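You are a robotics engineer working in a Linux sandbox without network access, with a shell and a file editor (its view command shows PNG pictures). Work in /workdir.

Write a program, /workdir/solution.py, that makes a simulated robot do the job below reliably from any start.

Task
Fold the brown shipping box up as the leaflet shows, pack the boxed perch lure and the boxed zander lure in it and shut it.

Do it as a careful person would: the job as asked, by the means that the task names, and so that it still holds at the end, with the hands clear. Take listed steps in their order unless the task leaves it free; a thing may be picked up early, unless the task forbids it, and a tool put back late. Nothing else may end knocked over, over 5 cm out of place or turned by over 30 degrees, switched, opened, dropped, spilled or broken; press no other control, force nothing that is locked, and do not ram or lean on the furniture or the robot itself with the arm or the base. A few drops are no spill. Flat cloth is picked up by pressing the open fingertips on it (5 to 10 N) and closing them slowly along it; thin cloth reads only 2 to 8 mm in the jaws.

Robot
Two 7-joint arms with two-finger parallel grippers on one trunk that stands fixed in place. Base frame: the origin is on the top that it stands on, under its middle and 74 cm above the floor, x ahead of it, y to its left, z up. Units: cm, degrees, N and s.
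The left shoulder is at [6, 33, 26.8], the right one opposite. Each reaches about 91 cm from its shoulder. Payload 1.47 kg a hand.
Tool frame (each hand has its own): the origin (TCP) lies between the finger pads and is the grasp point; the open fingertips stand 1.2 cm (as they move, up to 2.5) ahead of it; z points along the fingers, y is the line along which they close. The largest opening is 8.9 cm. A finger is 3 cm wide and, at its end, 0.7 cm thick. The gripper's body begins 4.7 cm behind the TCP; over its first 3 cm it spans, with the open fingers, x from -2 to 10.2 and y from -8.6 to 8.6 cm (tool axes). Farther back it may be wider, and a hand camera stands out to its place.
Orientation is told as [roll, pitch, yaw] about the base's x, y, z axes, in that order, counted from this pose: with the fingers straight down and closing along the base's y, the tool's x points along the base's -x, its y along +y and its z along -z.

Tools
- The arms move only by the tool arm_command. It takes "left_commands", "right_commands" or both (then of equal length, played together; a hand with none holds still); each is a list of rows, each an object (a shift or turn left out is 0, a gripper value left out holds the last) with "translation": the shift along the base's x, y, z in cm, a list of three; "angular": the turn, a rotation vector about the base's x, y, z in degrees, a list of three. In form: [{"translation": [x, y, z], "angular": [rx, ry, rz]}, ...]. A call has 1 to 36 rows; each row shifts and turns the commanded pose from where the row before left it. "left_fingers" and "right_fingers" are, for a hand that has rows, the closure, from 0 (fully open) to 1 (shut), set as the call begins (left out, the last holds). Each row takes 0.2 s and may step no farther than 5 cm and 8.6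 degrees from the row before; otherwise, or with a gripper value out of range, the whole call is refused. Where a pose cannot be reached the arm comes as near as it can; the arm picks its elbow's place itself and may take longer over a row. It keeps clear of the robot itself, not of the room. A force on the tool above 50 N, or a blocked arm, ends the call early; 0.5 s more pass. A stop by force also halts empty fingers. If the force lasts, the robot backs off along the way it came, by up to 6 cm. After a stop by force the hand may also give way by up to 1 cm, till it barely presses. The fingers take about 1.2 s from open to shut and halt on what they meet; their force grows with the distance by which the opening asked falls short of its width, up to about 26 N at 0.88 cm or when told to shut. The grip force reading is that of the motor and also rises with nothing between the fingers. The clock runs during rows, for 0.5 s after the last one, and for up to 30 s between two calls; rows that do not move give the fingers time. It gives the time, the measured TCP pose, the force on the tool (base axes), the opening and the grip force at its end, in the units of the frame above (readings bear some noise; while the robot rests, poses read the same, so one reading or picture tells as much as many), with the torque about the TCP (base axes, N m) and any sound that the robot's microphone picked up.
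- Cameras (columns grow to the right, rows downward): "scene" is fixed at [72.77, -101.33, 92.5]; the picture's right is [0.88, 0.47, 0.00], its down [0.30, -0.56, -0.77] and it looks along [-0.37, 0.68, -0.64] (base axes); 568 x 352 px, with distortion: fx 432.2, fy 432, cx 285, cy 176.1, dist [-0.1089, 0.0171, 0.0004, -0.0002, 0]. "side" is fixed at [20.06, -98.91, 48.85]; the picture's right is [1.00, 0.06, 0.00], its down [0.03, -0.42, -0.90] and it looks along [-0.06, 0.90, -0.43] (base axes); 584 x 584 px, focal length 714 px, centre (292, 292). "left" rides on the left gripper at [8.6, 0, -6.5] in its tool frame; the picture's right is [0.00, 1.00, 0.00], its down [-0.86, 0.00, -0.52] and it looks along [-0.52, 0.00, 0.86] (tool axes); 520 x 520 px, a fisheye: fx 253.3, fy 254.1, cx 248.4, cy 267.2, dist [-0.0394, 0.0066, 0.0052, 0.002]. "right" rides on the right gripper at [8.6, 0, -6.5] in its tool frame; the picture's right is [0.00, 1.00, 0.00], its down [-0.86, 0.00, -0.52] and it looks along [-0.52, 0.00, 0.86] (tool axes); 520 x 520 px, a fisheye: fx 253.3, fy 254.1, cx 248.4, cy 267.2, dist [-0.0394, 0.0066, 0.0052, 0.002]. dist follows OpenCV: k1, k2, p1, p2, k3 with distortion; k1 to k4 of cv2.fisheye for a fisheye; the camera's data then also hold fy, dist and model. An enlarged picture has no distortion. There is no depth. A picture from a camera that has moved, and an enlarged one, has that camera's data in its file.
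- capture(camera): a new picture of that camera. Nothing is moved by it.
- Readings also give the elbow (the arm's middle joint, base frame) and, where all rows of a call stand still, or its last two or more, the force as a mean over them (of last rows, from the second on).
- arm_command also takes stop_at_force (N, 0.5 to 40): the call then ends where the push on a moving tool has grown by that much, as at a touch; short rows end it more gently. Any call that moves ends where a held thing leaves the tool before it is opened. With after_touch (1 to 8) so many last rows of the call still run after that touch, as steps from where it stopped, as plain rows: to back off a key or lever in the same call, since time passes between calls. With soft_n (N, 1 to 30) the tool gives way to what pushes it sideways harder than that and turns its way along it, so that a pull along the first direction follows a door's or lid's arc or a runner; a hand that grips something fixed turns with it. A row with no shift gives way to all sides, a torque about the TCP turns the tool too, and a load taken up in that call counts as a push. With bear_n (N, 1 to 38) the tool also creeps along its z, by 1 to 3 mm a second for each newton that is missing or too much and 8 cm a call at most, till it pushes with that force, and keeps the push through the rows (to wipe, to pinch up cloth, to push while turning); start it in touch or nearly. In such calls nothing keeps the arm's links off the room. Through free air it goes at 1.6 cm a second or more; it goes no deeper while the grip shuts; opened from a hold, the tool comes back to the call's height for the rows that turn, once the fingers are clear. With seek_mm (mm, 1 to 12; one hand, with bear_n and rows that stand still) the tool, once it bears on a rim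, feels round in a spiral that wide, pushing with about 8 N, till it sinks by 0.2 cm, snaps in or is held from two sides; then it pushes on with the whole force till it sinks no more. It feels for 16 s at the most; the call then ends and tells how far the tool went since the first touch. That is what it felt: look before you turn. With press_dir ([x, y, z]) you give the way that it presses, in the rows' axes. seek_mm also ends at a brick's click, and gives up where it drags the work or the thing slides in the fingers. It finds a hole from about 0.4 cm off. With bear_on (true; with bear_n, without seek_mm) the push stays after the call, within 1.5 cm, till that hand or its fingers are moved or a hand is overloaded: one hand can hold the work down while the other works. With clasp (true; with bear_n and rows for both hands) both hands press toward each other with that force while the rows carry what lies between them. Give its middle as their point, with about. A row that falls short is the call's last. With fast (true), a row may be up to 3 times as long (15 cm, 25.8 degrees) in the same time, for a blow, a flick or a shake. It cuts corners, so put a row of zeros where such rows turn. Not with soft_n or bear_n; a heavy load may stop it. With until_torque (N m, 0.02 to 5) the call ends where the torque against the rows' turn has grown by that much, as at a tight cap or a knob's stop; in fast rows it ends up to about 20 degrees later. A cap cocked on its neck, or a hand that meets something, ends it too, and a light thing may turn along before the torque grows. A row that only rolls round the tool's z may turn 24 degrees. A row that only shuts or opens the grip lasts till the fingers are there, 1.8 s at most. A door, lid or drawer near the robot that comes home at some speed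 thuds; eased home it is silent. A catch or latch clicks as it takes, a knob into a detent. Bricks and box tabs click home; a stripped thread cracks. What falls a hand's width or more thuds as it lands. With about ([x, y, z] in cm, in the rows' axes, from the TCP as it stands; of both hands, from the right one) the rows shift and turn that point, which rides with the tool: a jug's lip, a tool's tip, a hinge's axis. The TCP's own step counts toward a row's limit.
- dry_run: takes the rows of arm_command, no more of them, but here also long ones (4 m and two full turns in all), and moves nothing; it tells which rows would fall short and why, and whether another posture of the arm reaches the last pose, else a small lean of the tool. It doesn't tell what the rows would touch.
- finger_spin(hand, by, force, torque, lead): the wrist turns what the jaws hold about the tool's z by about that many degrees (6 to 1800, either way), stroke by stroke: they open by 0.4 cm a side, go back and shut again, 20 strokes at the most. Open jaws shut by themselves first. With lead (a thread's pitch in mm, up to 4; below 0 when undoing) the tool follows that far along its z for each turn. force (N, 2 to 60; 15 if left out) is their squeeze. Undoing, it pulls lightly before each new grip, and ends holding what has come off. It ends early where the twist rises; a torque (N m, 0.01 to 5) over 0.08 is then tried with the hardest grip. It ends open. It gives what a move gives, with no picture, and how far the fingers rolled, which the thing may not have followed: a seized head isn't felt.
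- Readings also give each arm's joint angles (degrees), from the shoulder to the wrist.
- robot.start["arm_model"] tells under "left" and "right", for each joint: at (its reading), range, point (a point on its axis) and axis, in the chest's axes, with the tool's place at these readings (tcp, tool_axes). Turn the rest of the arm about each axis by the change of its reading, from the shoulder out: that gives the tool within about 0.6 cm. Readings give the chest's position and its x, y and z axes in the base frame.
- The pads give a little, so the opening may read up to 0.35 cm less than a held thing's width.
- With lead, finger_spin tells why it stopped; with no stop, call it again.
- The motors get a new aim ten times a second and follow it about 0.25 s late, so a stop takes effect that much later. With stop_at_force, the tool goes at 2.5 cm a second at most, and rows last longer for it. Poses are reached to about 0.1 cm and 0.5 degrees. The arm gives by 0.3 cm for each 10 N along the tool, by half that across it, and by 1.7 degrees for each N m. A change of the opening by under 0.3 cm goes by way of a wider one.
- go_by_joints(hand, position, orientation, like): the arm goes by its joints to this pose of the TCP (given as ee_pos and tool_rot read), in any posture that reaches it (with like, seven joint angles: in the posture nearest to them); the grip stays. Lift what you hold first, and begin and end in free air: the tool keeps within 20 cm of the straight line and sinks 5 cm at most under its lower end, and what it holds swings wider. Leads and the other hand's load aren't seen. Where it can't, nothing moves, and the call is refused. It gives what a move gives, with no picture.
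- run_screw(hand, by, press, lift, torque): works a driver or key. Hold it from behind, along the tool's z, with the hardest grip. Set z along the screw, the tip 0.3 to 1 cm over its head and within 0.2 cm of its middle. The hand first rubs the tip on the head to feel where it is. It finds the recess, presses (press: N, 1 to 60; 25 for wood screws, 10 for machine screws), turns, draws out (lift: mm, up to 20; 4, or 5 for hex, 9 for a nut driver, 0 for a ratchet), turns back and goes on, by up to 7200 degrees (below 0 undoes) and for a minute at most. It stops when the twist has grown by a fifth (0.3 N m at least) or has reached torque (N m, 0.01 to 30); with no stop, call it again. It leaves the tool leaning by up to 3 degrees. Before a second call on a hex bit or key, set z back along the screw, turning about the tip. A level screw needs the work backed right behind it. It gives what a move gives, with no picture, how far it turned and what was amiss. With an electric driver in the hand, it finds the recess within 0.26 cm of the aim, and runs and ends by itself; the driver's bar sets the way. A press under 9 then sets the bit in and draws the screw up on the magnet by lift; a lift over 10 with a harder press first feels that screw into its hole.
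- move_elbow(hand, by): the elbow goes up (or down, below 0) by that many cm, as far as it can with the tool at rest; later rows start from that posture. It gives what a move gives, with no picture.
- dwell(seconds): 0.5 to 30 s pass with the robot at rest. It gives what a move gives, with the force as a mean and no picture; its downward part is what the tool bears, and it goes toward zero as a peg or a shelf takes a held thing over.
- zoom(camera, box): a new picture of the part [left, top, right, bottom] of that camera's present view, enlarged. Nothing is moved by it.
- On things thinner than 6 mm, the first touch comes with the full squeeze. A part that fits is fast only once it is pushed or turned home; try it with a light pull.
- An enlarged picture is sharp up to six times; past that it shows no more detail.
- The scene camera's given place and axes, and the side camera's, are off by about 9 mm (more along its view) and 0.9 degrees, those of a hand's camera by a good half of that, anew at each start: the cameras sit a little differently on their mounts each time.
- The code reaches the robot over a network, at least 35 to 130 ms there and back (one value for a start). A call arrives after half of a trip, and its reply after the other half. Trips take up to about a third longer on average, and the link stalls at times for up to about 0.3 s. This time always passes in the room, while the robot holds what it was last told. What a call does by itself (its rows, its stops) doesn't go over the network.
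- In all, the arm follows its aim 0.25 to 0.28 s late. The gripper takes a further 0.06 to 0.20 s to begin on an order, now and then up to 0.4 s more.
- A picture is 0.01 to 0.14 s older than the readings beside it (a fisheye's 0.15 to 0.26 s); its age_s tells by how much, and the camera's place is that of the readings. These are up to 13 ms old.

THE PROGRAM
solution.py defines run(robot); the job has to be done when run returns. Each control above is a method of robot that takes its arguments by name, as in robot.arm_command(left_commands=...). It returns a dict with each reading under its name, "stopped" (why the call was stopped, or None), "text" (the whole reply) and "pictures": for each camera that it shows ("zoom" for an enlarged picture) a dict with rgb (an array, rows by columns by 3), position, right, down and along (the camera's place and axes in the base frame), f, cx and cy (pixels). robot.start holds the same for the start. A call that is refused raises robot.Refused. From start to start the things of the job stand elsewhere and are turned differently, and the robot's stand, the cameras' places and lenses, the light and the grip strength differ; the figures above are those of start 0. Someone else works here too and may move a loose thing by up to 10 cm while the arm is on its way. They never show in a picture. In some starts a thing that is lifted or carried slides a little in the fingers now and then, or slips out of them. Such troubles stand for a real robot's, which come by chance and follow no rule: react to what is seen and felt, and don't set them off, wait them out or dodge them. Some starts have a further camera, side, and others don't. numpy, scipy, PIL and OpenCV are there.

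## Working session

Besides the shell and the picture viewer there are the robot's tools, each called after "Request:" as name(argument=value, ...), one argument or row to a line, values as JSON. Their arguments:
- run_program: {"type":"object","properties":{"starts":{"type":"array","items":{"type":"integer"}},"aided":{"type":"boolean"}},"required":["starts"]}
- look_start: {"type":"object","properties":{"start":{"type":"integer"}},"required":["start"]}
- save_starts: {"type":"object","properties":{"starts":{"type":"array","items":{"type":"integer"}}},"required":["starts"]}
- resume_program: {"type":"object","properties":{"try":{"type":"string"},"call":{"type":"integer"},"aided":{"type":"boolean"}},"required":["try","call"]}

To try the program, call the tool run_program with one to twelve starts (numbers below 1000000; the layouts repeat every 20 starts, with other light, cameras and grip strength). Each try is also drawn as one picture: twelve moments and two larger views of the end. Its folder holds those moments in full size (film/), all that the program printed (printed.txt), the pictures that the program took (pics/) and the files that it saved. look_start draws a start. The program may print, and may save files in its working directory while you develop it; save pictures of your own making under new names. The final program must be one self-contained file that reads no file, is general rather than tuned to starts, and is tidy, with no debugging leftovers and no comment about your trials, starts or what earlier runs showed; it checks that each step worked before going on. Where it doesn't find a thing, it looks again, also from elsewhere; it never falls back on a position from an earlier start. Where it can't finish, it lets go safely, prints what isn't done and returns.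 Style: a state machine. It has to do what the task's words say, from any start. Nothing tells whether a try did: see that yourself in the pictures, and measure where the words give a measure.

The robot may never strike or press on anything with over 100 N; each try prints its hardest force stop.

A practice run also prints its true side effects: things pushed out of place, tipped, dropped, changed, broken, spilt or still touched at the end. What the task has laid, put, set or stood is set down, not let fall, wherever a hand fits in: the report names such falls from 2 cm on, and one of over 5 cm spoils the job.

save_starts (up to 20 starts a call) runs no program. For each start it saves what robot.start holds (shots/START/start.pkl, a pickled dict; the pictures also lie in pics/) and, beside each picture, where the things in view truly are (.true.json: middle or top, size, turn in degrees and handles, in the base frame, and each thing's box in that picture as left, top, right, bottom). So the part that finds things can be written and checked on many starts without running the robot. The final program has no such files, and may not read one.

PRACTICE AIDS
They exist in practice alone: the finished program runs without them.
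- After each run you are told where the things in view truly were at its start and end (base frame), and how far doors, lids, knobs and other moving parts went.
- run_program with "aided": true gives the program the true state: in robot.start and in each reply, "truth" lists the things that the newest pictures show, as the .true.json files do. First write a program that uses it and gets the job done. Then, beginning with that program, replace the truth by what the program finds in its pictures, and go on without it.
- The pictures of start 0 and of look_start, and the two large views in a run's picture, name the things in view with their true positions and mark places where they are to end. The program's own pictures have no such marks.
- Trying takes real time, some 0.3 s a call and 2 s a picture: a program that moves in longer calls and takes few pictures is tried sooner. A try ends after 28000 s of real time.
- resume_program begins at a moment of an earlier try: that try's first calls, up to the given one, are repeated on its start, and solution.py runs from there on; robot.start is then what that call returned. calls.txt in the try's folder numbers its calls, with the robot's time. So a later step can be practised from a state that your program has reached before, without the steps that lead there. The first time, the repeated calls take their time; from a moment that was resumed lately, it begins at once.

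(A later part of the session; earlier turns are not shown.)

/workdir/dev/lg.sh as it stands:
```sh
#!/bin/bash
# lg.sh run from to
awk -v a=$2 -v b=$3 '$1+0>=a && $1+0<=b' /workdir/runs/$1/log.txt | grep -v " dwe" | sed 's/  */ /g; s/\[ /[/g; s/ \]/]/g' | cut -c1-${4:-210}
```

```bash
cd /workdir; cat dev/src/h*.py; cat dev/hook.py; cat dev/xh.py dev/x4.py
```

```text
# ---------------------------------------------------------------- planning

# The room that a plan leaves, in cm: the least that is reckoned with, what a flipped wrist counts as, and what is liked.
ENOUGH, FLIPPED, ROOMY = 0.7, 1.2, 1.25


class Rehearsal:
    """A crew that only notes the poses that a recipe goes through and the spots that need the table under them."""

    def __init__(self, thing):
        self.thing, self.moments, self.spots = thing, [], []

    def angle(self, panel):
        return self.thing.angles.get(panel, 0)

    def begin(self, *poses, opening=0, helper_opening=0):
        self.moments, self.openings = [np.array(poses)], (opening, helper_opening if len(poses) > 1 else WIDEST)

    def move(self, ways, **_):
        self.moments += side_by_side([ways.get(role, [pose]) for role, pose in zip((WORKER, HELPER), self.moments[-1])])

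    def work(self, *poses, opening=None, **options):
        return self.move({WORKER: poses}, opening=None if opening is None else {WORKER: opening}, **options)

    def lower(self, role, pose):
        if self.move({role: [pose]}, step=1, stop_at_force=6):
            raise Setback('a hand met something on its way down')

    def hold(self, pose, force):
        self.lower(HELPER, backed(pose, 0.9))
        self.land(HELPER, pose, force)
        self.stands_on(pose)

    def land(self, role, pose, force):
        self.move({role: [pose]})

    def pinch(self, pose, thinnest, thickest):
        self.work(pose, opening=0, rest=4)

    def let_up(self, pose):
        self.move({HELPER: [backed(pose)]})

    def stands_on(self, pose):
        self.spots.append(position(backed(pose, -tip_ahead(0))))

    def wait(self, seconds):
        pass

    def push(self, direction):
        return np.inf

    def shortfall(self):
        return np.zeros(3)


def rehearse(recipe, thing):
    rehearsal = Rehearsal(thing)
    recipe(rehearsal)
    rehearsal.moments = thinned(filled_in(rehearsal.moments * (1 + (len(rehearsal.moments) == 1)), 2, 6), 2, 6)
    return rehearsal


@dataclass
class Plan:
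    """A recipe with its hands (worker first) and, for each, the posture, pose and opening to begin with."""
    recipe: object
    hands: tuple
    joints: tuple
    poses: tuple
    openings: tuple
    ways: np.ndarray
    score: float


class Planner:
    """Finds hands and postures for a recipe, and places where the box leaves room for the next steps."""
    STYLES = vec((0, 1), (18, 1), (36, 1), (12, -1), (36, -1))

    def __init__(self, hands, room):
        self.hands, self.room = hands, room
        self.posts = np.minimum(stand_distance(MAP), stand_distance(MAP + 10 * Z))
        self.failed, self.shunned = [], []
        self.places, self.known = None, {}

    def lay_grid(self, yaw):
        """The places that the box may be brought to; what is found out about them is kept."""
        self.places, self.known = block(range(3, 46, 3), range(-27, 28, 3), yaw + np.arange(0, 360, 10)), {}

    def arm_room(self, hand, joints, picking=False):
        balls = arm_balls(hand, joints)
        gaps = self.room.distance(balls, picking & (np.arange(len(BALLS)) >= len(BALLS) - 2)) - RADIUS
        rooms = [joint_room(joints), own_room(balls), gaps[..., 1:].min(-1)]
        if picking:
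            jaws = jaw_balls(tool_pose(hand, joints), WIDEST)
            rooms += [np.minimum(stand_distance(jaws) - 1.5, self.room.to_box(jaws) - 2.5).min(-1),
                      (self.room.to_box(balls) - RADIUS - 1).min(-1)]
        return np.min(rooms, 0), balls

    def support(self, poses, spots):
        return (-on_map(self.room.off_table, apply(poses, vec(*spots))) - 2).min(-1) if spots else np.full(poses.shape[:-2], 9.)

    def parking(self, hand):
        """Postures out of the way, with the camera on the middle of the table."""
        poses = np.array([finger(vec(x, y * SIDE[hand], z), unit(vec(ahead, SIDE[hand], 0)))
                          for x, y, z, ahead in ((36, 29, 26, 0.5), (36, 33, 33, -1), (44, 32, 33, 0.5), (30, 33, 52, 0.5), (35, 22, 36, 2))])
        joints = np.concatenate([joints_for(hand, poses, swivel, 1) for swivel in (15, 40)])
        return joints[self.arm_room(hand, joints)[0] > 0]

    def plans(self, recipe, thing, workers=tuple(SIDE), needed=0., loaded=None):
        """All plans for a recipe with the thing where it lies; `loaded` gives a worker's postures before or after, with a lure."""
        rehearsal = rehearse(recipe, thing)
        ways = (thing.pose @ rehearsal.moments).swapaxes(0, 1)
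        for worker in workers if self.support(thing.pose, rehearsal.spots) >= needed else ():
            hands = (worker, OTHER[worker])
            second = self.tracks(hands[1], ways[1] if len(ways) > 1 else None, False, needed)
            first = self.tracks(worker, ways[0], thing.shape is CARD, needed, loaded and loaded[worker]) if second else []
            for (joints, balls, merit), (others, other_balls, other_merit) in itertools.product(first, second):
                room = mutual_room(balls, other_balls, len(ways) > 1).min()
                if room > needed:
                    poses = (ways[0, 0], ways[1, 0] if len(ways) > 1 else tool_pose(hands[1], others))
                    yield Plan(recipe, hands, (joints, others), poses, rehearsal.openings, ways, min(room, 3) + merit + other_merit)

    def cast(self, recipes, *terms, **named_terms):
        """The best plan for any of the recipes, or None; the first recipe with a good one is taken."""
        plans = []
        for recipe in recipes:
            plans += self.plans(recipe, *terms, **named_terms)
            if any(plan.score > 5 for plan in plans):
                break
        return max(plans, key=lambda plan: plan.score, default=None)

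    def plan(self, step, box, needed=0.):
        return self.cast(step.recipes, box, step.hands, needed) if self.suits(step, box, box.place) else None

    def straight_pick(self, step, lure, box):
        """A plan to pick a lure up such that the hand can go on to set it into the box."""
        loaded = {hand: [plan.joints[0] for recipe in step.recipes for plan in self.plans(recipe, box, [hand], 0.4)] for hand in SIDE}
        return self.cast(either_way(pick_case, grip=GRIPS[0]), lure, [hand for hand in SIDE if loaded[hand]], 0.8, loaded)

    def awkward_pick(self, step, lure, box):
        """A plan to pick a lure up by any grip and a spot to set it down on, from where it can go straight into the box."""
        spots = list(itertools.islice((spot for spot in self.free_spots(lure, box)[:200] if self.straight_pick(step, spot, box)), 25))
        for needed, grip, hand in itertools.product((0.8, 0), GRIPS, SIDE):
            picks = either_way(pick_case, grip=grip)
            for spot in spots if self.cast(picks, lure, [hand], needed) else ():
                puts = [plan.joints[0] for recipe in either_way(put_case, grip=grip) for plan in self.plans(recipe, spot, [hand], needed + 0.2)]
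                plan = puts and self.cast(picks, lure, [hand], needed, {hand: puts})
                if plan:
                    return plan, spot
        return None, None

    def free_spots(self, lure, box):
        """The lure at places on the bare table, first those that have room round them and are near the box."""
        places = block(range(14, 50, 4), range(-48, 49, 4), range(0, 180, 45))
        outline = apply(placed(places), block((-8, -4, 0, 4, 8), (-7, 0, 7), [0]))
        others = [signed_distance(box.footprint()), self.room.low, self.room.tall - 4, self.room.walls, self.posts - 2, -self.room.off_table + 3]
        room = on_map(np.min(others, 0), outline).min(1)
        cost = length((places - box.place)[:, :2]) + length((places - lure.place)[:, :2]) / 2 - 4 * np.minimum(room, 4)
        return [replace(lure, place=places[n], level=0) for n in np.argsort(cost) if room[n] > 0.5]

    def tracks(self, hand, way, picking, needed, loaded=None):
        """The first postures from which a hand gets through a way (or stands by), each with its balls along it and a merit."""
        joints = self.parking(hand) if way is None else postures(hand, way[0])
        shunned = np.reshape([posture for arm, posture in self.shunned if arm == hand], (-1, 7))
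        joints = joints[(self.arm_room(hand, joints)[0] > needed) & (length(joints[:, None] - shunned) > 12).all(1)]
        if loaded and len(joints):
            joints = joints[stays_level(hand, joints, loaded)]
        if not len(joints):
            return []
        joints = joints[:, None] if way is None else follow(hand, joints, way)
        room, balls = self.arm_room(hand, joints, picking)
        room, first = np.minimum(room, steadiness(joints)).min(1), joints[:, 0]
        room = np.minimum(room, np.where(first[:, 5] > 0, 3, FLIPPED))
        merit = room - (first[:, 5] < 0) - length(first - self.hands.joints(hand)) / 200
        return list(zip(first[room > needed], balls[room > needed], merit[room > needed]))

    def sweep(self, hand, way, poses):
        """Roughly, for each style of posture and each pose of the box: the room that an arm has on a way, and its balls."""
        style, pose = np.indices((len(self.STYLES), len(poses))).reshape(2, -1)
        room, live = np.where(self.STYLES[style, 1] > 0, 3, FLIPPED), np.arange(len(pose))
        balls, before = np.zeros((len(pose), len(way), len(BALLS), 3), np.float32), np.full((len(pose), 7), np.nan)
        for n, tool in enumerate(way):
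            if n and np.allclose(tool, way[n - 1]):
                balls[live, n] = balls[live, n - 1]
                continue
            joints = joints_for(hand, poses[pose[live]] @ tool, *self.STYLES[style[live]].T)
            steady = ~(np.abs(joints - before[live]) > 90).any(1)
            before[live], room[live] = joints, np.min([room[live], joint_room(joints) * steady, steadiness(joints)], 0)
            live = live[room[live] > ENOUGH]
            own, balls[live, n] = self.arm_room(hand, before[live])
            room[live] = np.minimum(room[live], own)
            live = live[room[live] > ENOUGH]
        return room.reshape(len(self.STYLES), -1), balls.reshape(len(self.STYLES), len(poses), *balls.shape[1:])

    def estimate(self, name, recipes, box, numbers, workers=tuple(SIDE)):
        """Roughly, the room (up to 3 cm) that the best of the recipes leaves with the box at these places of the grid."""
        known = self.known.setdefault((name, *workers), np.full(len(self.places), np.nan))
        new = numbers[np.isnan(known[numbers])]
        best, poses = np.full(len(new), ENOUGH), placed(self.places[new])
        for recipe, worker in itertools.product(recipes if len(new) else [], workers):
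            rehearsal = rehearse(recipe, box)
            ways = thinned(rehearsal.moments, 7, 25).swapaxes(0, 1)
            room, live, balls = self.support(poses, rehearsal.spots)[None], np.arange(len(new)), None
            for hand, way in list(zip((worker, OTHER[worker]), ways))[::-1]:
                hopeful = (room.max(0) > best[live]) & (best[live] < 2)
                room, live, others = room[:, hopeful], live[hopeful], None if balls is None else balls[:, hopeful]
                if not len(live):
                    break
                own, balls = self.sweep(hand, way, poses[live])
                room = np.minimum(room[:, None], own)
                if others is not None:
                    a, b, n = np.nonzero(room > best[live])
                    room[a, b, n] = np.minimum(room[a, b, n], mutual_room(others[a, n], balls[b, n], True).min(-1))
                room = room.max(0)
            best[live] = np.maximum(best[live], room.max(0))
        known[new] = best * (best > ENOUGH)
        return known[numbers]

    def box_room(self, box, places):
        """How clear the box is of everything at each place, and how far its flat parts reach under the robot's feet."""
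        local, poses = box.shape.surface(box.angles, 3.5)[0], placed(places)
        points, now = apply(poses, local), apply(box.pose, local)
        posts = on_map(self.posts, points)
        room = np.minimum(on_map(np.minimum(self.room.tall, self.room.low), points) - 1.5, np.where(local[:, 2] > 1, posts - 2, 9))
        room = np.minimum(room, on_map(self.room.walls, points) - min(on_map(self.room.walls, now).min(), 2)).min(1)
        return np.minimum(room, self.support(poses, [(0, 7, 0), (-3, -2, 0), (3, -2, 0)]) - 1), np.maximum(0.5 - posts.min(1), 0)

    def suits(self, step, box, places):
        """Whether at each place the step has not failed twice and the panels that it raises are free of the robot's feet.

        The open lid must also leave a hand room at the board.
        """
        before, after = (BLANK.surface(angles, 3.5)[0] for angles in (box.angles, {**box.angles, **step.leaves}))
        raised = np.concatenate([before, after])[np.tile(length(after - before) > 1, 2)]
        free = on_map(self.posts, apply(placed(places), raised)).min(-1, initial=9) > 1
        if step.lure:
            free &= on_map(self.room.low, apply(placed(places), before[before[:, 2] > 5])).min(-1) > 3.5
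        near = [(length((places - place)[..., :2]) < radius) & (np.abs(wrap((places - place)[..., 2])) < 4 * radius)
                for name, place, radius in self.failed if name == step.name]
        return free & (np.sum(near, 0) < 2)

    def gains(self, stages, box, numbers, needed):
        """For these places of the grid, how many of the next steps seem to fit there, with a little extra for spare room."""
        gain, live = np.zeros(len(numbers)), np.arange(len(numbers))
        for stage in stages:
            rooms = np.zeros((len(stage), len(live)))
            for room, step in zip(rooms, stage):
                suited = self.suits(step, box, self.places[numbers[live]])
                room[suited] = self.estimate(step.name, step.recipes, box, numbers[live[suited]], step.hands)
            gain[live] += ((rooms > needed) * (0.55 + 0.15 * rooms)).sum(0)
            live = live[(rooms > needed).all(0)]
            box = box.changed(**{panel: angle for step in stage for panel, angle in step.leaves.items()})
            if not len(live):
                break
        return gain

    def relocation(self, stages, box, needed):
        """A plan that takes the box toward a place with room for the next steps, where it leaves it and whether that is the goal."""
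        grips = {panel: [finger(vec(x, y, 3.1), way * along) for way in (1, -1)] for panel, x, y, along in
                 (('inner wall', 0, -6.3, X), ('right side', 9.4, 0, Y), ('left side', -9.4, 0, Y)) if 75 < box.angles.get(panel, 0) < 105}
        if not grips and np.abs(wrap(self.places[:, 2] - box.place[2])).min() > 2:
            self.lay_grid(box.place[2])
        places = self.places
        start = np.argmin(length(wrap(places - box.place)))
        room, under = self.box_room(box, places)
        passable = room > min(room[start], 0) - 0.3
        if grips:
            passable[passable] = np.max([self.estimate(panel, [partial(stand_by, pose=grip) for grip in poses], box, np.flatnonzero(passable))
                                         for panel, poses in grips.items()], 0) > 0
        else:
            passable &= places[:, 2] == places[start, 2]
        toll = 1 + np.maximum(3 - room, 0) ** 2 / 2 + under
        passable[start] = True
        costs, _ = cheapest_ways(places, np.where(passable, toll, np.inf), start)
        goals = np.flatnonzero(np.isfinite(costs) & (room > 0) & (length(wrap(places - box.place)) > 1))
        gains = self.gains(stages, box, goals, needed + 0.3)
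        for goal in goals[np.argsort(0.006 * costs[goals] + 0.3 * under[goals] - gains - 100 * (gains > 0))][:min(40, (gains > 0).sum())]:
            if not any(self.plan(step, box.changed(places[goal]), max(needed, 0.5)) for step in stages[0]):
                continue
            for _ in range(4):
                costs, before = cheapest_ways(places, np.where(passable, toll, np.inf), start)
                if not np.isfinite(costs[goal]):
                    break
                way = [goal]
                while way[0] != start and before[way[0]] != start:
                    way.insert(0, before[way[0]])
                for count in sorted({math.ceil(min(len(way), 99 if grips else 4) * share) for share in (1, 0.8, 0.6, 0.45, 0.3, 0.15)})[::-1]:
                    plan = self.cast(self.shoves(box, places[way[:count]], grips), box)
                    if plan:
                        return plan, places[way[count - 1]], count == len(way)
                passable[way[0]] = way[0] == start
        return None

    @staticmethod
    def shoves(box, places, grips):
        """The recipes that take the box through these places."""
        way = np.linalg.inv(box.pose) @ placed(places)
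        if grips:
            return [partial(slide_box, grip=grip, way=way) for poses in grips.values() for grip in poses]
        offset = position(way[-1])
        return [partial(drag_blank, press=finger(vec(x, y, 0.3) - offset * (1 / DRAG_SHARE - 1) / 2, out), offset=offset)
                for x, y in ((0, 0), (0, 10), (0, -10), (9, 0), (-9, 0), (0, 19)) for out in (X, Y, -X, -Y)]


def cheapest_ways(places, toll, start):
    """Dijkstra's search over a grid of places that wraps round in yaw; a toll per place weighs the way through it."""
    shape = [len(np.unique(axis)) for axis in places.T]
    numbers = np.pad(np.arange(len(places)).reshape(shape), ((1, 1), (1, 1), (0, 0)), mode='edge')
    here = np.arange(len(places))
    pairs = np.unique(np.concatenate([np.column_stack([here, np.roll(numbers, step, (0, 1, 2))[1:-1, 1:-1].ravel()])
                                      for step in itertools.product((-1, 0, 1), repeat=3)]), axis=0)
    a, b = pairs[np.isfinite(toll[pairs]).all(1) & (pairs[:, 0] != pairs[:, 1])].T
    weights = length(wrap(places[a] - places[b]) * (1, 1, 0.2)) * (toll[a] + toll[b]) / 2
    return dijkstra(sparse.csr_matrix((weights, (a, b)), (len(places),) * 2), indices=start, return_predecessors=True)
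import pickle, time, os
np.set_printoptions(precision=1, suppress=True, linewidth=200)
CHEAT = False
NAMES = {'lid flap': 'flap', 'right lid wing': 'right wing', 'left lid wing': 'left wing'}
def short(n): return n if n in ('lid', 'flap') else ''.join(w[0] for w in n.split())
class Spy:
    def __init__(s, robot):
        s.r, s.start, s.Refused, s.truth, s.n, s.job, s.clock = robot, robot.start, robot.Refused, {}, 0, None, 0
        s.log = open('log.txt', 'w'); s.note(robot.start); s.last = robot.start; s.looks = 0; s.frame = np.eye(4)
    def note(s, r):
        s.clock = r.get('clock', s.clock)
        for t in r.get('truth') or []:
            n = t['name'].replace('brown shipping box ', ''); s.truth[NAMES.get(n, n)] = t
    def say(s, *a): print(f'{s.n:3d} {s.clock:5.0f}', *a, file=s.log, flush=True)
    def angles(s): return {n: t['now'] for n, t in s.truth.items() if 'now' in t}
    def place(s, n='brown shipping box'): t = s.truth[n]; return vec(*t['centre'][:2], t['yaw'])
    def __getattr__(s, tool):
        def call(**k):
            before = s.last
            try: r = getattr(s.r, tool)(**k)
            except s.Refused as e: s.n += 1; s.say(tool, 'REFUSED', e, *[f'{a}={np.round(v, 1).tolist()}' for a, v in k.items() if a in ('position', 'orientation', 'like')]); s.refused = k; raise
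            s.n += 1; s.note(r)
            if tool in ('arm_command', 'go_by_joints', 'dwell'):
                hs = [h for h in SIDE if h + '_commands' in k or k.get('hand') == h or tool == 'dwell']; out = ''
                frame = np.linalg.inv(s.frame); s.last = r
                for h in SIDE:
                    F = frame[:3, :3] @ vec(*r[h + '_force']); pose = shift(vec(*r[h + '_ee_pos']))
                    pose[:3, :3] = Rotation.from_euler('xyz', r[h + '_tool_rot'], degrees=True).as_matrix(); o = float(np.clip(r[h + '_opening'], 0, 8.9))
                    tip = position(frame @ backed(pose @ FINGERS_DOWN, -tip_ahead(o)))
                    if h in hs and tool != 'dwell' or length(F) > 2.5: out += f' {h[0]}{"*" * (h in hs)} tip{tip} F{F} o{o:.1f}'
                    if tool == 'arm_command' and h in hs:
                        q0, q1 = vec(*before[h + '_joint angles']), vec(*r[h + '_joint angles']); way = [tool_pose(h, q0)]
                        for row in k[h + '_commands']: way.append(moved(way[-1], vec(*row['translation']), vec(*row.get('angular', [0, 0, 0]))))
                        if r['stopped']: way = [way[0], tool_pose(h, q1)]
                        dev = np.abs(follow(h, q0[None], way[::3] + way[-1:])[0, -1] - q1).max()
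                        if dev > 6: out += f' DEV{dev:.0f} q{np.round(q1).astype(int)} mutual{ball_gaps(arm_balls(h, q0), arm_balls(OTHER[h], vec(*r[OTHER[h] + "_joint angles"])), slice(0, 12)).min():.1f}'
                    if tool == 'go_by_joints' and h in hs: out += f' q{np.round(r[h + "_joint angles"]).astype(int)} dq{np.abs(vec(*r[h + "_joint angles"]) - k["like"]).max():.0f}'
                extra = [l for l in r['text'].split('\n') if not l.startswith(('left_', 'right_', 'chest', 'clock', 'truth')) and len(l) < 400 and l.strip()]
                s.say(tool[:3], *[f'{a}={k[a]}' for a in ('stop_at_force', 'bear_n') if a in k], out, r.get('heard') or '', *[e[:150] for e in extra[:4] if 'allow a turn' not in e] * (bool(r['stopped']) and 'as was asked' not in r['stopped'] or 'reach' in r['text']), '(touch)' * ('as was asked' in str(r['stopped'])))
            if tool == 'dry_run' and 'fall short' in r['text']: s.say('dry_run', r['text'][:500])
            return r
        return call
def watched(robot):
    spy = Spy(robot); job = spy.job = Job(spy); look, measure, prepare, find = job.eyes.look, job.eyes.measure, job.prepare, job.eyes.find
    def state():
        lures = ' '.join(f'{n[0]}{np.round(spy.truth[k]["centre"], 1).tolist()}{spy.truth[k]["yaw"]:.0f}' for n in ('perch', 'zander') if (k := f'boxed {n} lure') in spy.truth and job.step and job.step.lure)
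        return f'{spy.place()} ' + ' '.join(f'{short(n)}={a:.0f}' for n, a in sorted(spy.angles().items()) if abs(a) > 1.5) + ' ' + lures if 'brown shipping box' in spy.truth else ''
    def my_look(*cameras):
        P = look(*cameras); spy.looks += 1
        shots = [(p.hand, {k: (cv2.imencode('.png', np.asarray(v))[1] if k == 'rgb' else v) for k, v in p.shot.items()}) for p in P]
        pickle.dump(dict(shots=shots, reading={k: v for k, v in job.hands.reading.items() if k != 'pictures'}, truth=dict(spy.truth), errors=dict(job.eyes.errors), colour=job.eyes.table_colour,
                         box=job.box and (job.box.place, dict(job.box.angles)), step=job.step and job.step.name, call=spy.n, carrier=job.carrier), open(f'look{spy.looks:03d}.pkl', 'wb'))
        spy.say(f'look{spy.looks}', state()); return P
    def my_measure(thing, P, states):
        got, lead = measure(thing, P, states); true = spy.angles(); off = max(abs(got.angles[n] - true.get(n, got.angles[n])) for n in states[0])
        line = 'measure ' + ' '.join(f'{short(n)} {got.angles[n]:.0f}/{true.get(n, np.nan):.0f}' for n in states[0]) + f' lead {lead:.0f}' + ' OFF' * bool(off > 8); spy.say(line)
        if off > 8: print('   ', line)
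        return got, lead
    def my_find(thing, P):
        got = find(thing, P); n = 'brown shipping box' if thing.shape is BLANK else f'boxed {thing.name} lure'
        if n not in spy.truth: spy.say('find', thing.name, got and got.place, 'no truth'); return got
        true = replace(thing, place=spy.place(n), level=0 if thing.shape is BLANK else spy.truth[n]['centre'][2] - 1)
        if got is None: spy.say('LOST', thing.name, 'true quality %.2f %d' % job.eyes.quality(true, P)); bad = True
        else:
            e = wrap(got.place - true.place); e[2] = e[2] if thing.shape is BLANK else (e[2] + 90) % 180 - 90; bad = length(e[:2]) > .6 or abs(e[2]) > 3
            spy.say('track', thing.name, 'moved', wrap(got.place - thing.place), 'error', e, f'{got.level - true.level:.1f}', 'quality %.2f %d' % job.eyes.quality(got, P), 'BIG' * bool(length(e[:2]) > .4 or abs(e[2]) > 1.6))
        if CHEAT and bad and thing.shape is CARD:
            spy.say('CHEATED'); true.place[2] = thing.place[2] + (true.place[2] - thing.place[2] + 90) % 180 - 90; return true
        return got
    def my_prepare(plan, thing):
        if plan:
            f = getattr(plan.recipe, 'func', plan.recipe).__name__
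            rank = [i for i, r in enumerate(job.step.recipes) if r is plan.recipe] if job.step else ''
            line = f'PLAY {f} {job.step.name if job.step else ""} {rank} {plan.hands[0]} {"".join("!" if j[5] < 0 else "." for j in plan.joints)} at {thing.place} score {plan.score:.1f} cpu {time.process_time():.0f}'
            spy.say(line); spy.frame = thing.pose
        return prepare(plan, thing)
    job.eyes.look, job.eyes.measure, job.prepare, job.eyes.find = my_look, my_measure, my_prepare, my_find
    if spy.clock > 5:
        search = job.eyes.search
        for c in ('left', 'right', 'scene'): job.hands.call('capture', camera=c)
        job.withdraw()
        def my_search(thing, *a): return search(thing.changed(**spy.angles()) if thing.shape is BLANK and job.box is None else thing, *a)
        job.eyes.search = my_search; job.hands.heard = 'click' * (spy.angles().get('wall top', 0) > 79)
        job.packed = {n for n in ('perch', 'zander') if f'boxed {n} lure' in spy.truth and length(spy.place(f'boxed {n} lure')[:2] - spy.place()[:2]) < 6}
    global print
    plain = print
    def print(*a, **k):
        if 'file' in k: return plain(*a, **k)
        if not str(a[0]).startswith('Done'): plain(spy.n, str(a[0])[:130], *a[1:])
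        if str(a[0]).startswith(('Setback', 'Not', 'Cannot', 'The')): spy.say(*a)
    return spy, job
LIMIT = 8
def ADJUST(job): pass
def run(robot):
    spy, job = watched(robot); count = job.count; ADJUST(job)
    def limited(what, limit):
        if job.tries['recover'] + len(job.planner.failed) >= LIMIT: raise Stuck('dev limit')
        count(what, limit)
    job.count = limited
    try: job.run(); job.eyes.look()
    except Exception:
        import traceback; spy.say(traceback.format_exc()); print('CRASH', traceback.format_exc()[-500:])
class Lab:
    def __init__(s, robot, cam='left'):
        s.spy = Spy(robot); s.hands = Hands(s.spy); s.cam = cam
        for c in ('left', 'right', 'scene'): s.hands.call('capture', camera=c)
        s.box = Thing('box', BLANK, s.spy.place(), angles=s.spy.angles()); s.spy.frame = s.box.pose; s.inv = np.linalg.inv(s.box.pose)
    def go(s, hand, *poses, **k): return s.hands.move({hand: s.box.pose @ np.array(poses)}, **k)
    def st(s, tag, hand, corner=0, names=('front wall', 'wall top', 'inner wall')):
        s.hands.call('capture', camera=s.cam); a = s.spy.angles(); o = s.hands.opening(hand)
        tip = position(s.inv @ s.hands.pose(hand) @ shift(vec(corner * PAD, 0, tip_ahead(o)))); R = s.inv[:3, :3]
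        print(s.spy.n, tag, np.round(tip, 2).tolist(), 'F', R @ s.hands.force(hand), 'other', R @ s.hands.force(OTHER[hand]), *[f'{short(n)}={a.get(n, np.nan):.0f}' for n in names],
              'box', np.round(apply(s.inv, vec(s.spy.truth['brown shipping box']['centre']))[0], 1), s.hands.heard); s.hands.heard = ''
def run(robot):
    L = Lab(robot, 'right'); h = 'left'; o = 'right'; u = 1.5; way = -1
    g = lambda z: finger(vec(u, -6.3, z), way * X)
    L.st('start', h)
    L.go(h, g(1.7), opening={h: 0}, step=.6, rest=6); L.st(f'pinch {L.hands.opening(h)}', h)
    for z in (1.4, 1.1, 0.8, 0.5, 0.2):
        L.go(h, g(z), step=.15, rest=2); L.st(f'down {z} {L.hands.opening(h)}', h)
    L.go(h, g(0.9), opening={h: 3}, rest=4); L.st('open', h)
    L.go(h, g(8)); L.go(h, g(7), opening={h: 0}, rest=3); L.st('over', h)
    L.go(h, g(5.8), step=.15, rest=3); L.st('press', h)
    L.go(h, g(9.5)); L.st('up', h)
```

```bash
cd /workdir; ls runs | tail -12; dev/lg.sh 062_start39 255 345 210
```

```text
058_start25
058_start30
059_start25
059_start33
059_start34
059_start36
060_start25
061_start25
062_start25
062_start36
062_start38
062_start39
255 552 arm l tip[-0.7 3.4 0.3] F[-2. 7.4 33.5] o0.0 r* tip[1. -6. 13.] F[-1. 0.5 0.3] o0.0 
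256 554 arm bear_n=5 l* tip[-0.8 3.8 0.4] F[0.7 -3.1 6.7] o0.0 
257 556 arm l* tip[-1.2 8. 11.2] F[0.3 -0.4 0.4] o0.0 
260 557 look31 [33.1 -24.4 10.] fw=50 iw=24 lbe=86 lfe=88 ls=85 rbe=87 rfe=87 rs=88 wt=57 
260 557 track box moved [0. -0. -0.1] error [-0. 0. 0.1] -0.0 quality 0.88 293 
260 557 measure fw 50/50 wt 48/57 iw 49/24 lead 48 OFF
260 557 PLAY lock_front lock the front wall [0] right .. at [33.1 -24.4 370.1] score 6.6 cpu 53
261 562 go_ r* tip[2.5 -10.8 12.4] F[0.4 -0.3 0.1] o0.0 q[-33 -2 5 139 33 75 -56] dq5 
262 564 go_ l* tip[-1. 9.1 11.4] F[-0.3 0.5 -0.1] o0.0 q[110 13 -48 129 38 25 -138] dq5 
263 566 arm r* tip[2.5 -10.9 12.5] F[-0.6 0.2 -0.4] o4.5 
267 568 look32 [33.1 -24.4 10.] fw=50 iw=24 lbe=86 lfe=88 ls=85 rbe=87 rfe=87 rs=88 wt=57 
267 568 track box moved [-0. 0.1 0.1] error [-0.1 0.1 0.1] -0.0 quality 0.96 323 
268 569 arm l* tip[-1.1 9.2 11.4] F[-0.4 -0.1 -0.5] o0.0 r* tip[2.5 -10.8 12.5] F[0.2 -0.1 -0.3] o4.5 
269 574 arm stop_at_force=6 l* tip[-1. 5. 1.1] F[0. -0.5 -0.1] o0.0 
270 576 arm stop_at_force=2 l* tip[-0.9 4.8 0.4] F[-0.8 0.6 0.6] o0.0 (touch)
271 578 arm bear_n=22 l* tip[-0.9 4.5 0.3] F[-3.5 7.5 22.2] o0.0 
273 579 look33 [33.2 -24.7 10.] fw=50 iw=24 lbe=86 lfe=87 ls=85 rbe=87 rfe=87 rs=88 wt=57 
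273 579 track box moved [0.3 -0.4 -0.1] error [0.1 -0. 0.] -0.0 quality 0.93 122 
274 583 arm stop_at_force=6 l tip[-0.8 4.4 0.3] F[-2.6 6.7 21.3] o0.0 r* tip[2.6 -11. 5.9] F[0.8 0.2 1.2] o4.5 
275 590 arm l tip[-0.8 4.4 0.3] F[-2.5 5.1 21.7] o0.0 r* tip[2.6 -5. 1.7] F[-1.6 -2.4 4.] o4.6 
276 591 arm bear_n=5 l* tip[-0.9 4.5 0.4] F[1.7 -2.9 5.7] o0.0 r tip[2.6 -4.9 1.6] F[-1.5 0.9 3.6] o4.6 
277 592 arm l* tip[-1.2 9. 10.9] F[-0.3 -0.2 -0.1] o0.0 
278 594 arm r* tip[2.7 -6.5 1.5] F[-0.5 -1.8 4.3] o2.2 
278 594 Setback: the jaws did not close on what they should.
280 596 arm l* tip[-1.2 9.1 14.8] F[-0.4 -0.9 0.2] o0.0 r tip[2.7 -6.5 1.4] F[-1.6 -1.7 3.] o1.8 
281 599 arm r* tip[2.6 -6.5 1.4] F[0.3 -0.2 -0.5] o3.8 
282 601 arm r* tip[2.6 -6.6 14.5] F[-0.4 -0.1 0.2] o3.8 
285 602 look34 [33.4 -24.8 10.] fw=89 iw=98 lbe=85 lfe=90 ls=90 rbe=87 rfe=90 rs=90 wt=74 
285 602 track box moved [0.1 -0.1 -0.] error [-0.1 0.1 0.] -0.0 quality 0.68 330 
285 602 measure fw 88/89 wt 82/74 iw 91/98 lead 9 OFF
285 602 Not done yet: lock the front wall.
285 602 PLAY lock_front lock the front wall [0] right .. at [33.3 -24.7 370.] score 7.0 cpu 56
286 607 go_ r* tip[2.5 -7.2 12.4] F[0.4 -0.7 -0.1] o3.8 q[-24 -5 0 142 36 73 -54] dq0 
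287 608 go_ l* tip[-0.9 9.1 11.4] F[0.3 0.1 -0.4] o0.0 q[107 14 -46 128 38 26 -138] dq5 
288 610 arm r* tip[2.5 -7.2 12.5] F[0. 0.1 0.3] o4.5 
292 611 look35 [33.4 -24.8 10.] fw=89 iw=98 lbe=85 lfe=90 ls=90 rbe=87 rfe=90 rs=90 wt=74 
292 611 track box moved [0. -0. 0.] error [-0.1 0.1 0.] -0.0 quality 0.97 352 
293 612 arm l* tip[-1. 9.1 11.4] F[1. 0.6 -0.8] o0.0 r* tip[2.5 -7.2 12.6] F[-0.2 -0.7 0.3] o4.5 
294 617 arm stop_at_force=6 l* tip[-1.1 4.9 1.1] F[0.3 -0.6 -0.1] o0.0 
295 619 arm stop_at_force=2 l* tip[-1.1 4.7 0.5] F[-0.4 -0. 0.5] o0.0 (touch)
296 621 arm bear_n=22 l* tip[-1. 4.4 0.3] F[-4.1 7.6 22.3] o0.0 
298 622 look36 [33.6 -25.2 10.] fw=89 iw=98 lbe=85 lfe=90 ls=90 rbe=87 rfe=90 rs=90 wt=74 
298 622 track box moved [0.3 -0.3 -0.2] error [0. 0.1 -0.2] -0.0 quality 0.93 121 
299 625 arm stop_at_force=6 l tip[-0.9 4.4 0.3] F[-2.6 6.7 20.8] o0.0 r* tip[2.7 -7.5 7.7] F[-0. -1.2 1.8] o4.5 (touch)
299 625 Setback: a hand met something on its way down.
301 630 arm l* tip[-0.9 4.7 13.4] F[-0.6 -0.1 -0.4] o0.0 
302 632 arm r* tip[2.6 -7.7 7.9] F[-0.4 -0.9 0.8] o6.5 
303 634 arm r* tip[2.6 -7.7 15.5] F[-0.3 0.9 -0.2] o6.5 
306 635 look37 [33.6 -25.1 10.] fw=41 iw=56 lbe=85 lfe=83 ls=86 rbe=87 rfe=87 rs=88 wt=57 
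306 635 track box moved [-0.3 -0. -0.5] error [-0.4 0.1 -0.6] -0.0 quality 0.86 334 
306 635 measure fw 39/41 wt 60/57 iw 56/56 lead 74
306 635 Not done yet: lock the front wall.
306 635 PLAY slide_box right .. at [33.5 -25. 369.8] score 5.7 cpu 68
307 649 arm r* tip[2.5 -7.1 15.1] F[-0.4 -0.5 0.4] o3.6 
308 650 go_ r* tip[9.4 0. 12.1] F[0.2 -0.2 0.] o3.6 q[14 -10 1 143 0 48 -85] dq1 
309 652 go_ l* tip[-7.3 15.2 14.3] F[-0.3 -0.7 0.1] o0.0 q[72 8 -16 121 31 59 -82] dq2 
310 655 go_ l* tip[9.4 46. 36.] F[0.7 -0.2 -0.5] o0.0 q[-1 -32 15 120 8 92 38] dq1 
311 658 arm l* tip[9.6 46.1 37.2] F[-0.3 0.1 0.5] o8.9 
315 659 look38 [33.6 -25.1 10.] fw=41 iw=56 lbe=85 lfe=83 ls=86 rbe=87 rfe=87 rs=88 wt=57 
315 659 track box moved [0.1 -0.1 0.1] error [-0. -0. -0.] -0.0 quality 0.96 282 
316 660 arm r* tip[9.5 -0.1 12.1] F[-0. -0.1 0.6] o3.6 
317 665 arm stop_at_force=6 r* tip[9.5 -0.1 3.2] F[0.1 0.4 0.] o3.6 
318 667 arm r* tip[9.5 -0.1 3.2] F[-0.1 -0.3 0.2] o0.2 
319 675 arm r* tip[-7.4 32.8 3.2] F[-0.3 -2.3 6.2] o0.2 
320 677 arm r* tip[-7.9 40. 3.2] F[0.3 -1.7 4.4] o0.2 
321 679 arm r* tip[-7.9 40.1 3.2] F[-0.7 0.2 0.2] o3.6 
322 681 arm r* tip[-8. 40.1 14.3] F[0. 0.2 -0.3] o3.6 
325 682 look39 [27. 17.9 -150.] fw=42 iw=55 lbe=85 lfe=83 ls=85 rbe=87 rfe=87 rs=89 wt=56 
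325 682 track box moved [-0. -0.3 0.2] error [-0. -0.2 0.4] -0.0 quality 0.98 306 
325 682 PLAY slide_box right .. at [27. 17.7 210.4] score 5.7 cpu 71
326 688 go_ r* tip[9.5 -0. 12.1] F[-0.3 0.4 -0.1] o3.6 q[68 7 6 123 -1 50 -46] dq7 
330 690 look40 [27. 17.9 -150.] fw=42 iw=55 lbe=85 lfe=83 ls=85 rbe=87 rfe=87 rs=89 wt=56 
330 690 track box moved [-0.1 0.1 -0.] error [-0.1 -0.2 0.3] -0.0 quality 0.97 325 
331 691 arm r* tip[9.3 -0.1 12.] F[-0.8 -0.4 0.1] o3.6 
332 695 arm stop_at_force=6 r* tip[9.3 -0.1 3.] F[0.4 0.6 0.2] o3.6 
333 698 arm r* tip[9.4 -0.1 3.] F[-0.2 -0.6 0.6] o0.3 
334 701 arm r* tip[-1.2 -8.3 3.] F[-0.8 -0.2 -0.2] o0.3 
335 703 arm r* tip[-1.2 -8.4 3.] F[0.4 -1.3 -0.1] o3.6 
336 705 arm r* tip[-1.4 -8.6 14.1] F[-0.4 -0.7 0.6] o3.6 
339 706 look41 [33. 24. 170.] fw=42 iw=55 lbe=85 lfe=83 ls=85 rbe=87 rfe=87 rs=89 wt=56 
339 706 track box moved [-0. -0.1 0.] error [-0. -0.1 0.2] -0.0 quality 0.94 333 
339 706 PLAY lock_front lock the front wall [6] left .. at [33. 23.9 170.2] score 5.9 cpu 72
340 710 arm l* tip[-2.4 1.4 36.1] F[0.2 0.3 0.] o4.6 r* tip[9.3 -0.4 14.] F[-0.4 0.5 0.6] o0.0 
341 712 go_ l* tip[-2.5 -11.7 12.5] F[-0.6 -0.7 -0.3] o4.6 q[-25 -2 -3 138 33 75 -56] dq3 
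342 714 go_ r* tip[0.3 2.7 16.7] F[0.1 1.1 0.8] o0.0 q[88 23 -27 98 12 54 -54] dq4 
343 717 go_ r* tip[1. 9.1 11.4] F[-0.6 -0.8 -0.4] o0.0 q[112 13 -50 130 39 25 -139] dq6 
```

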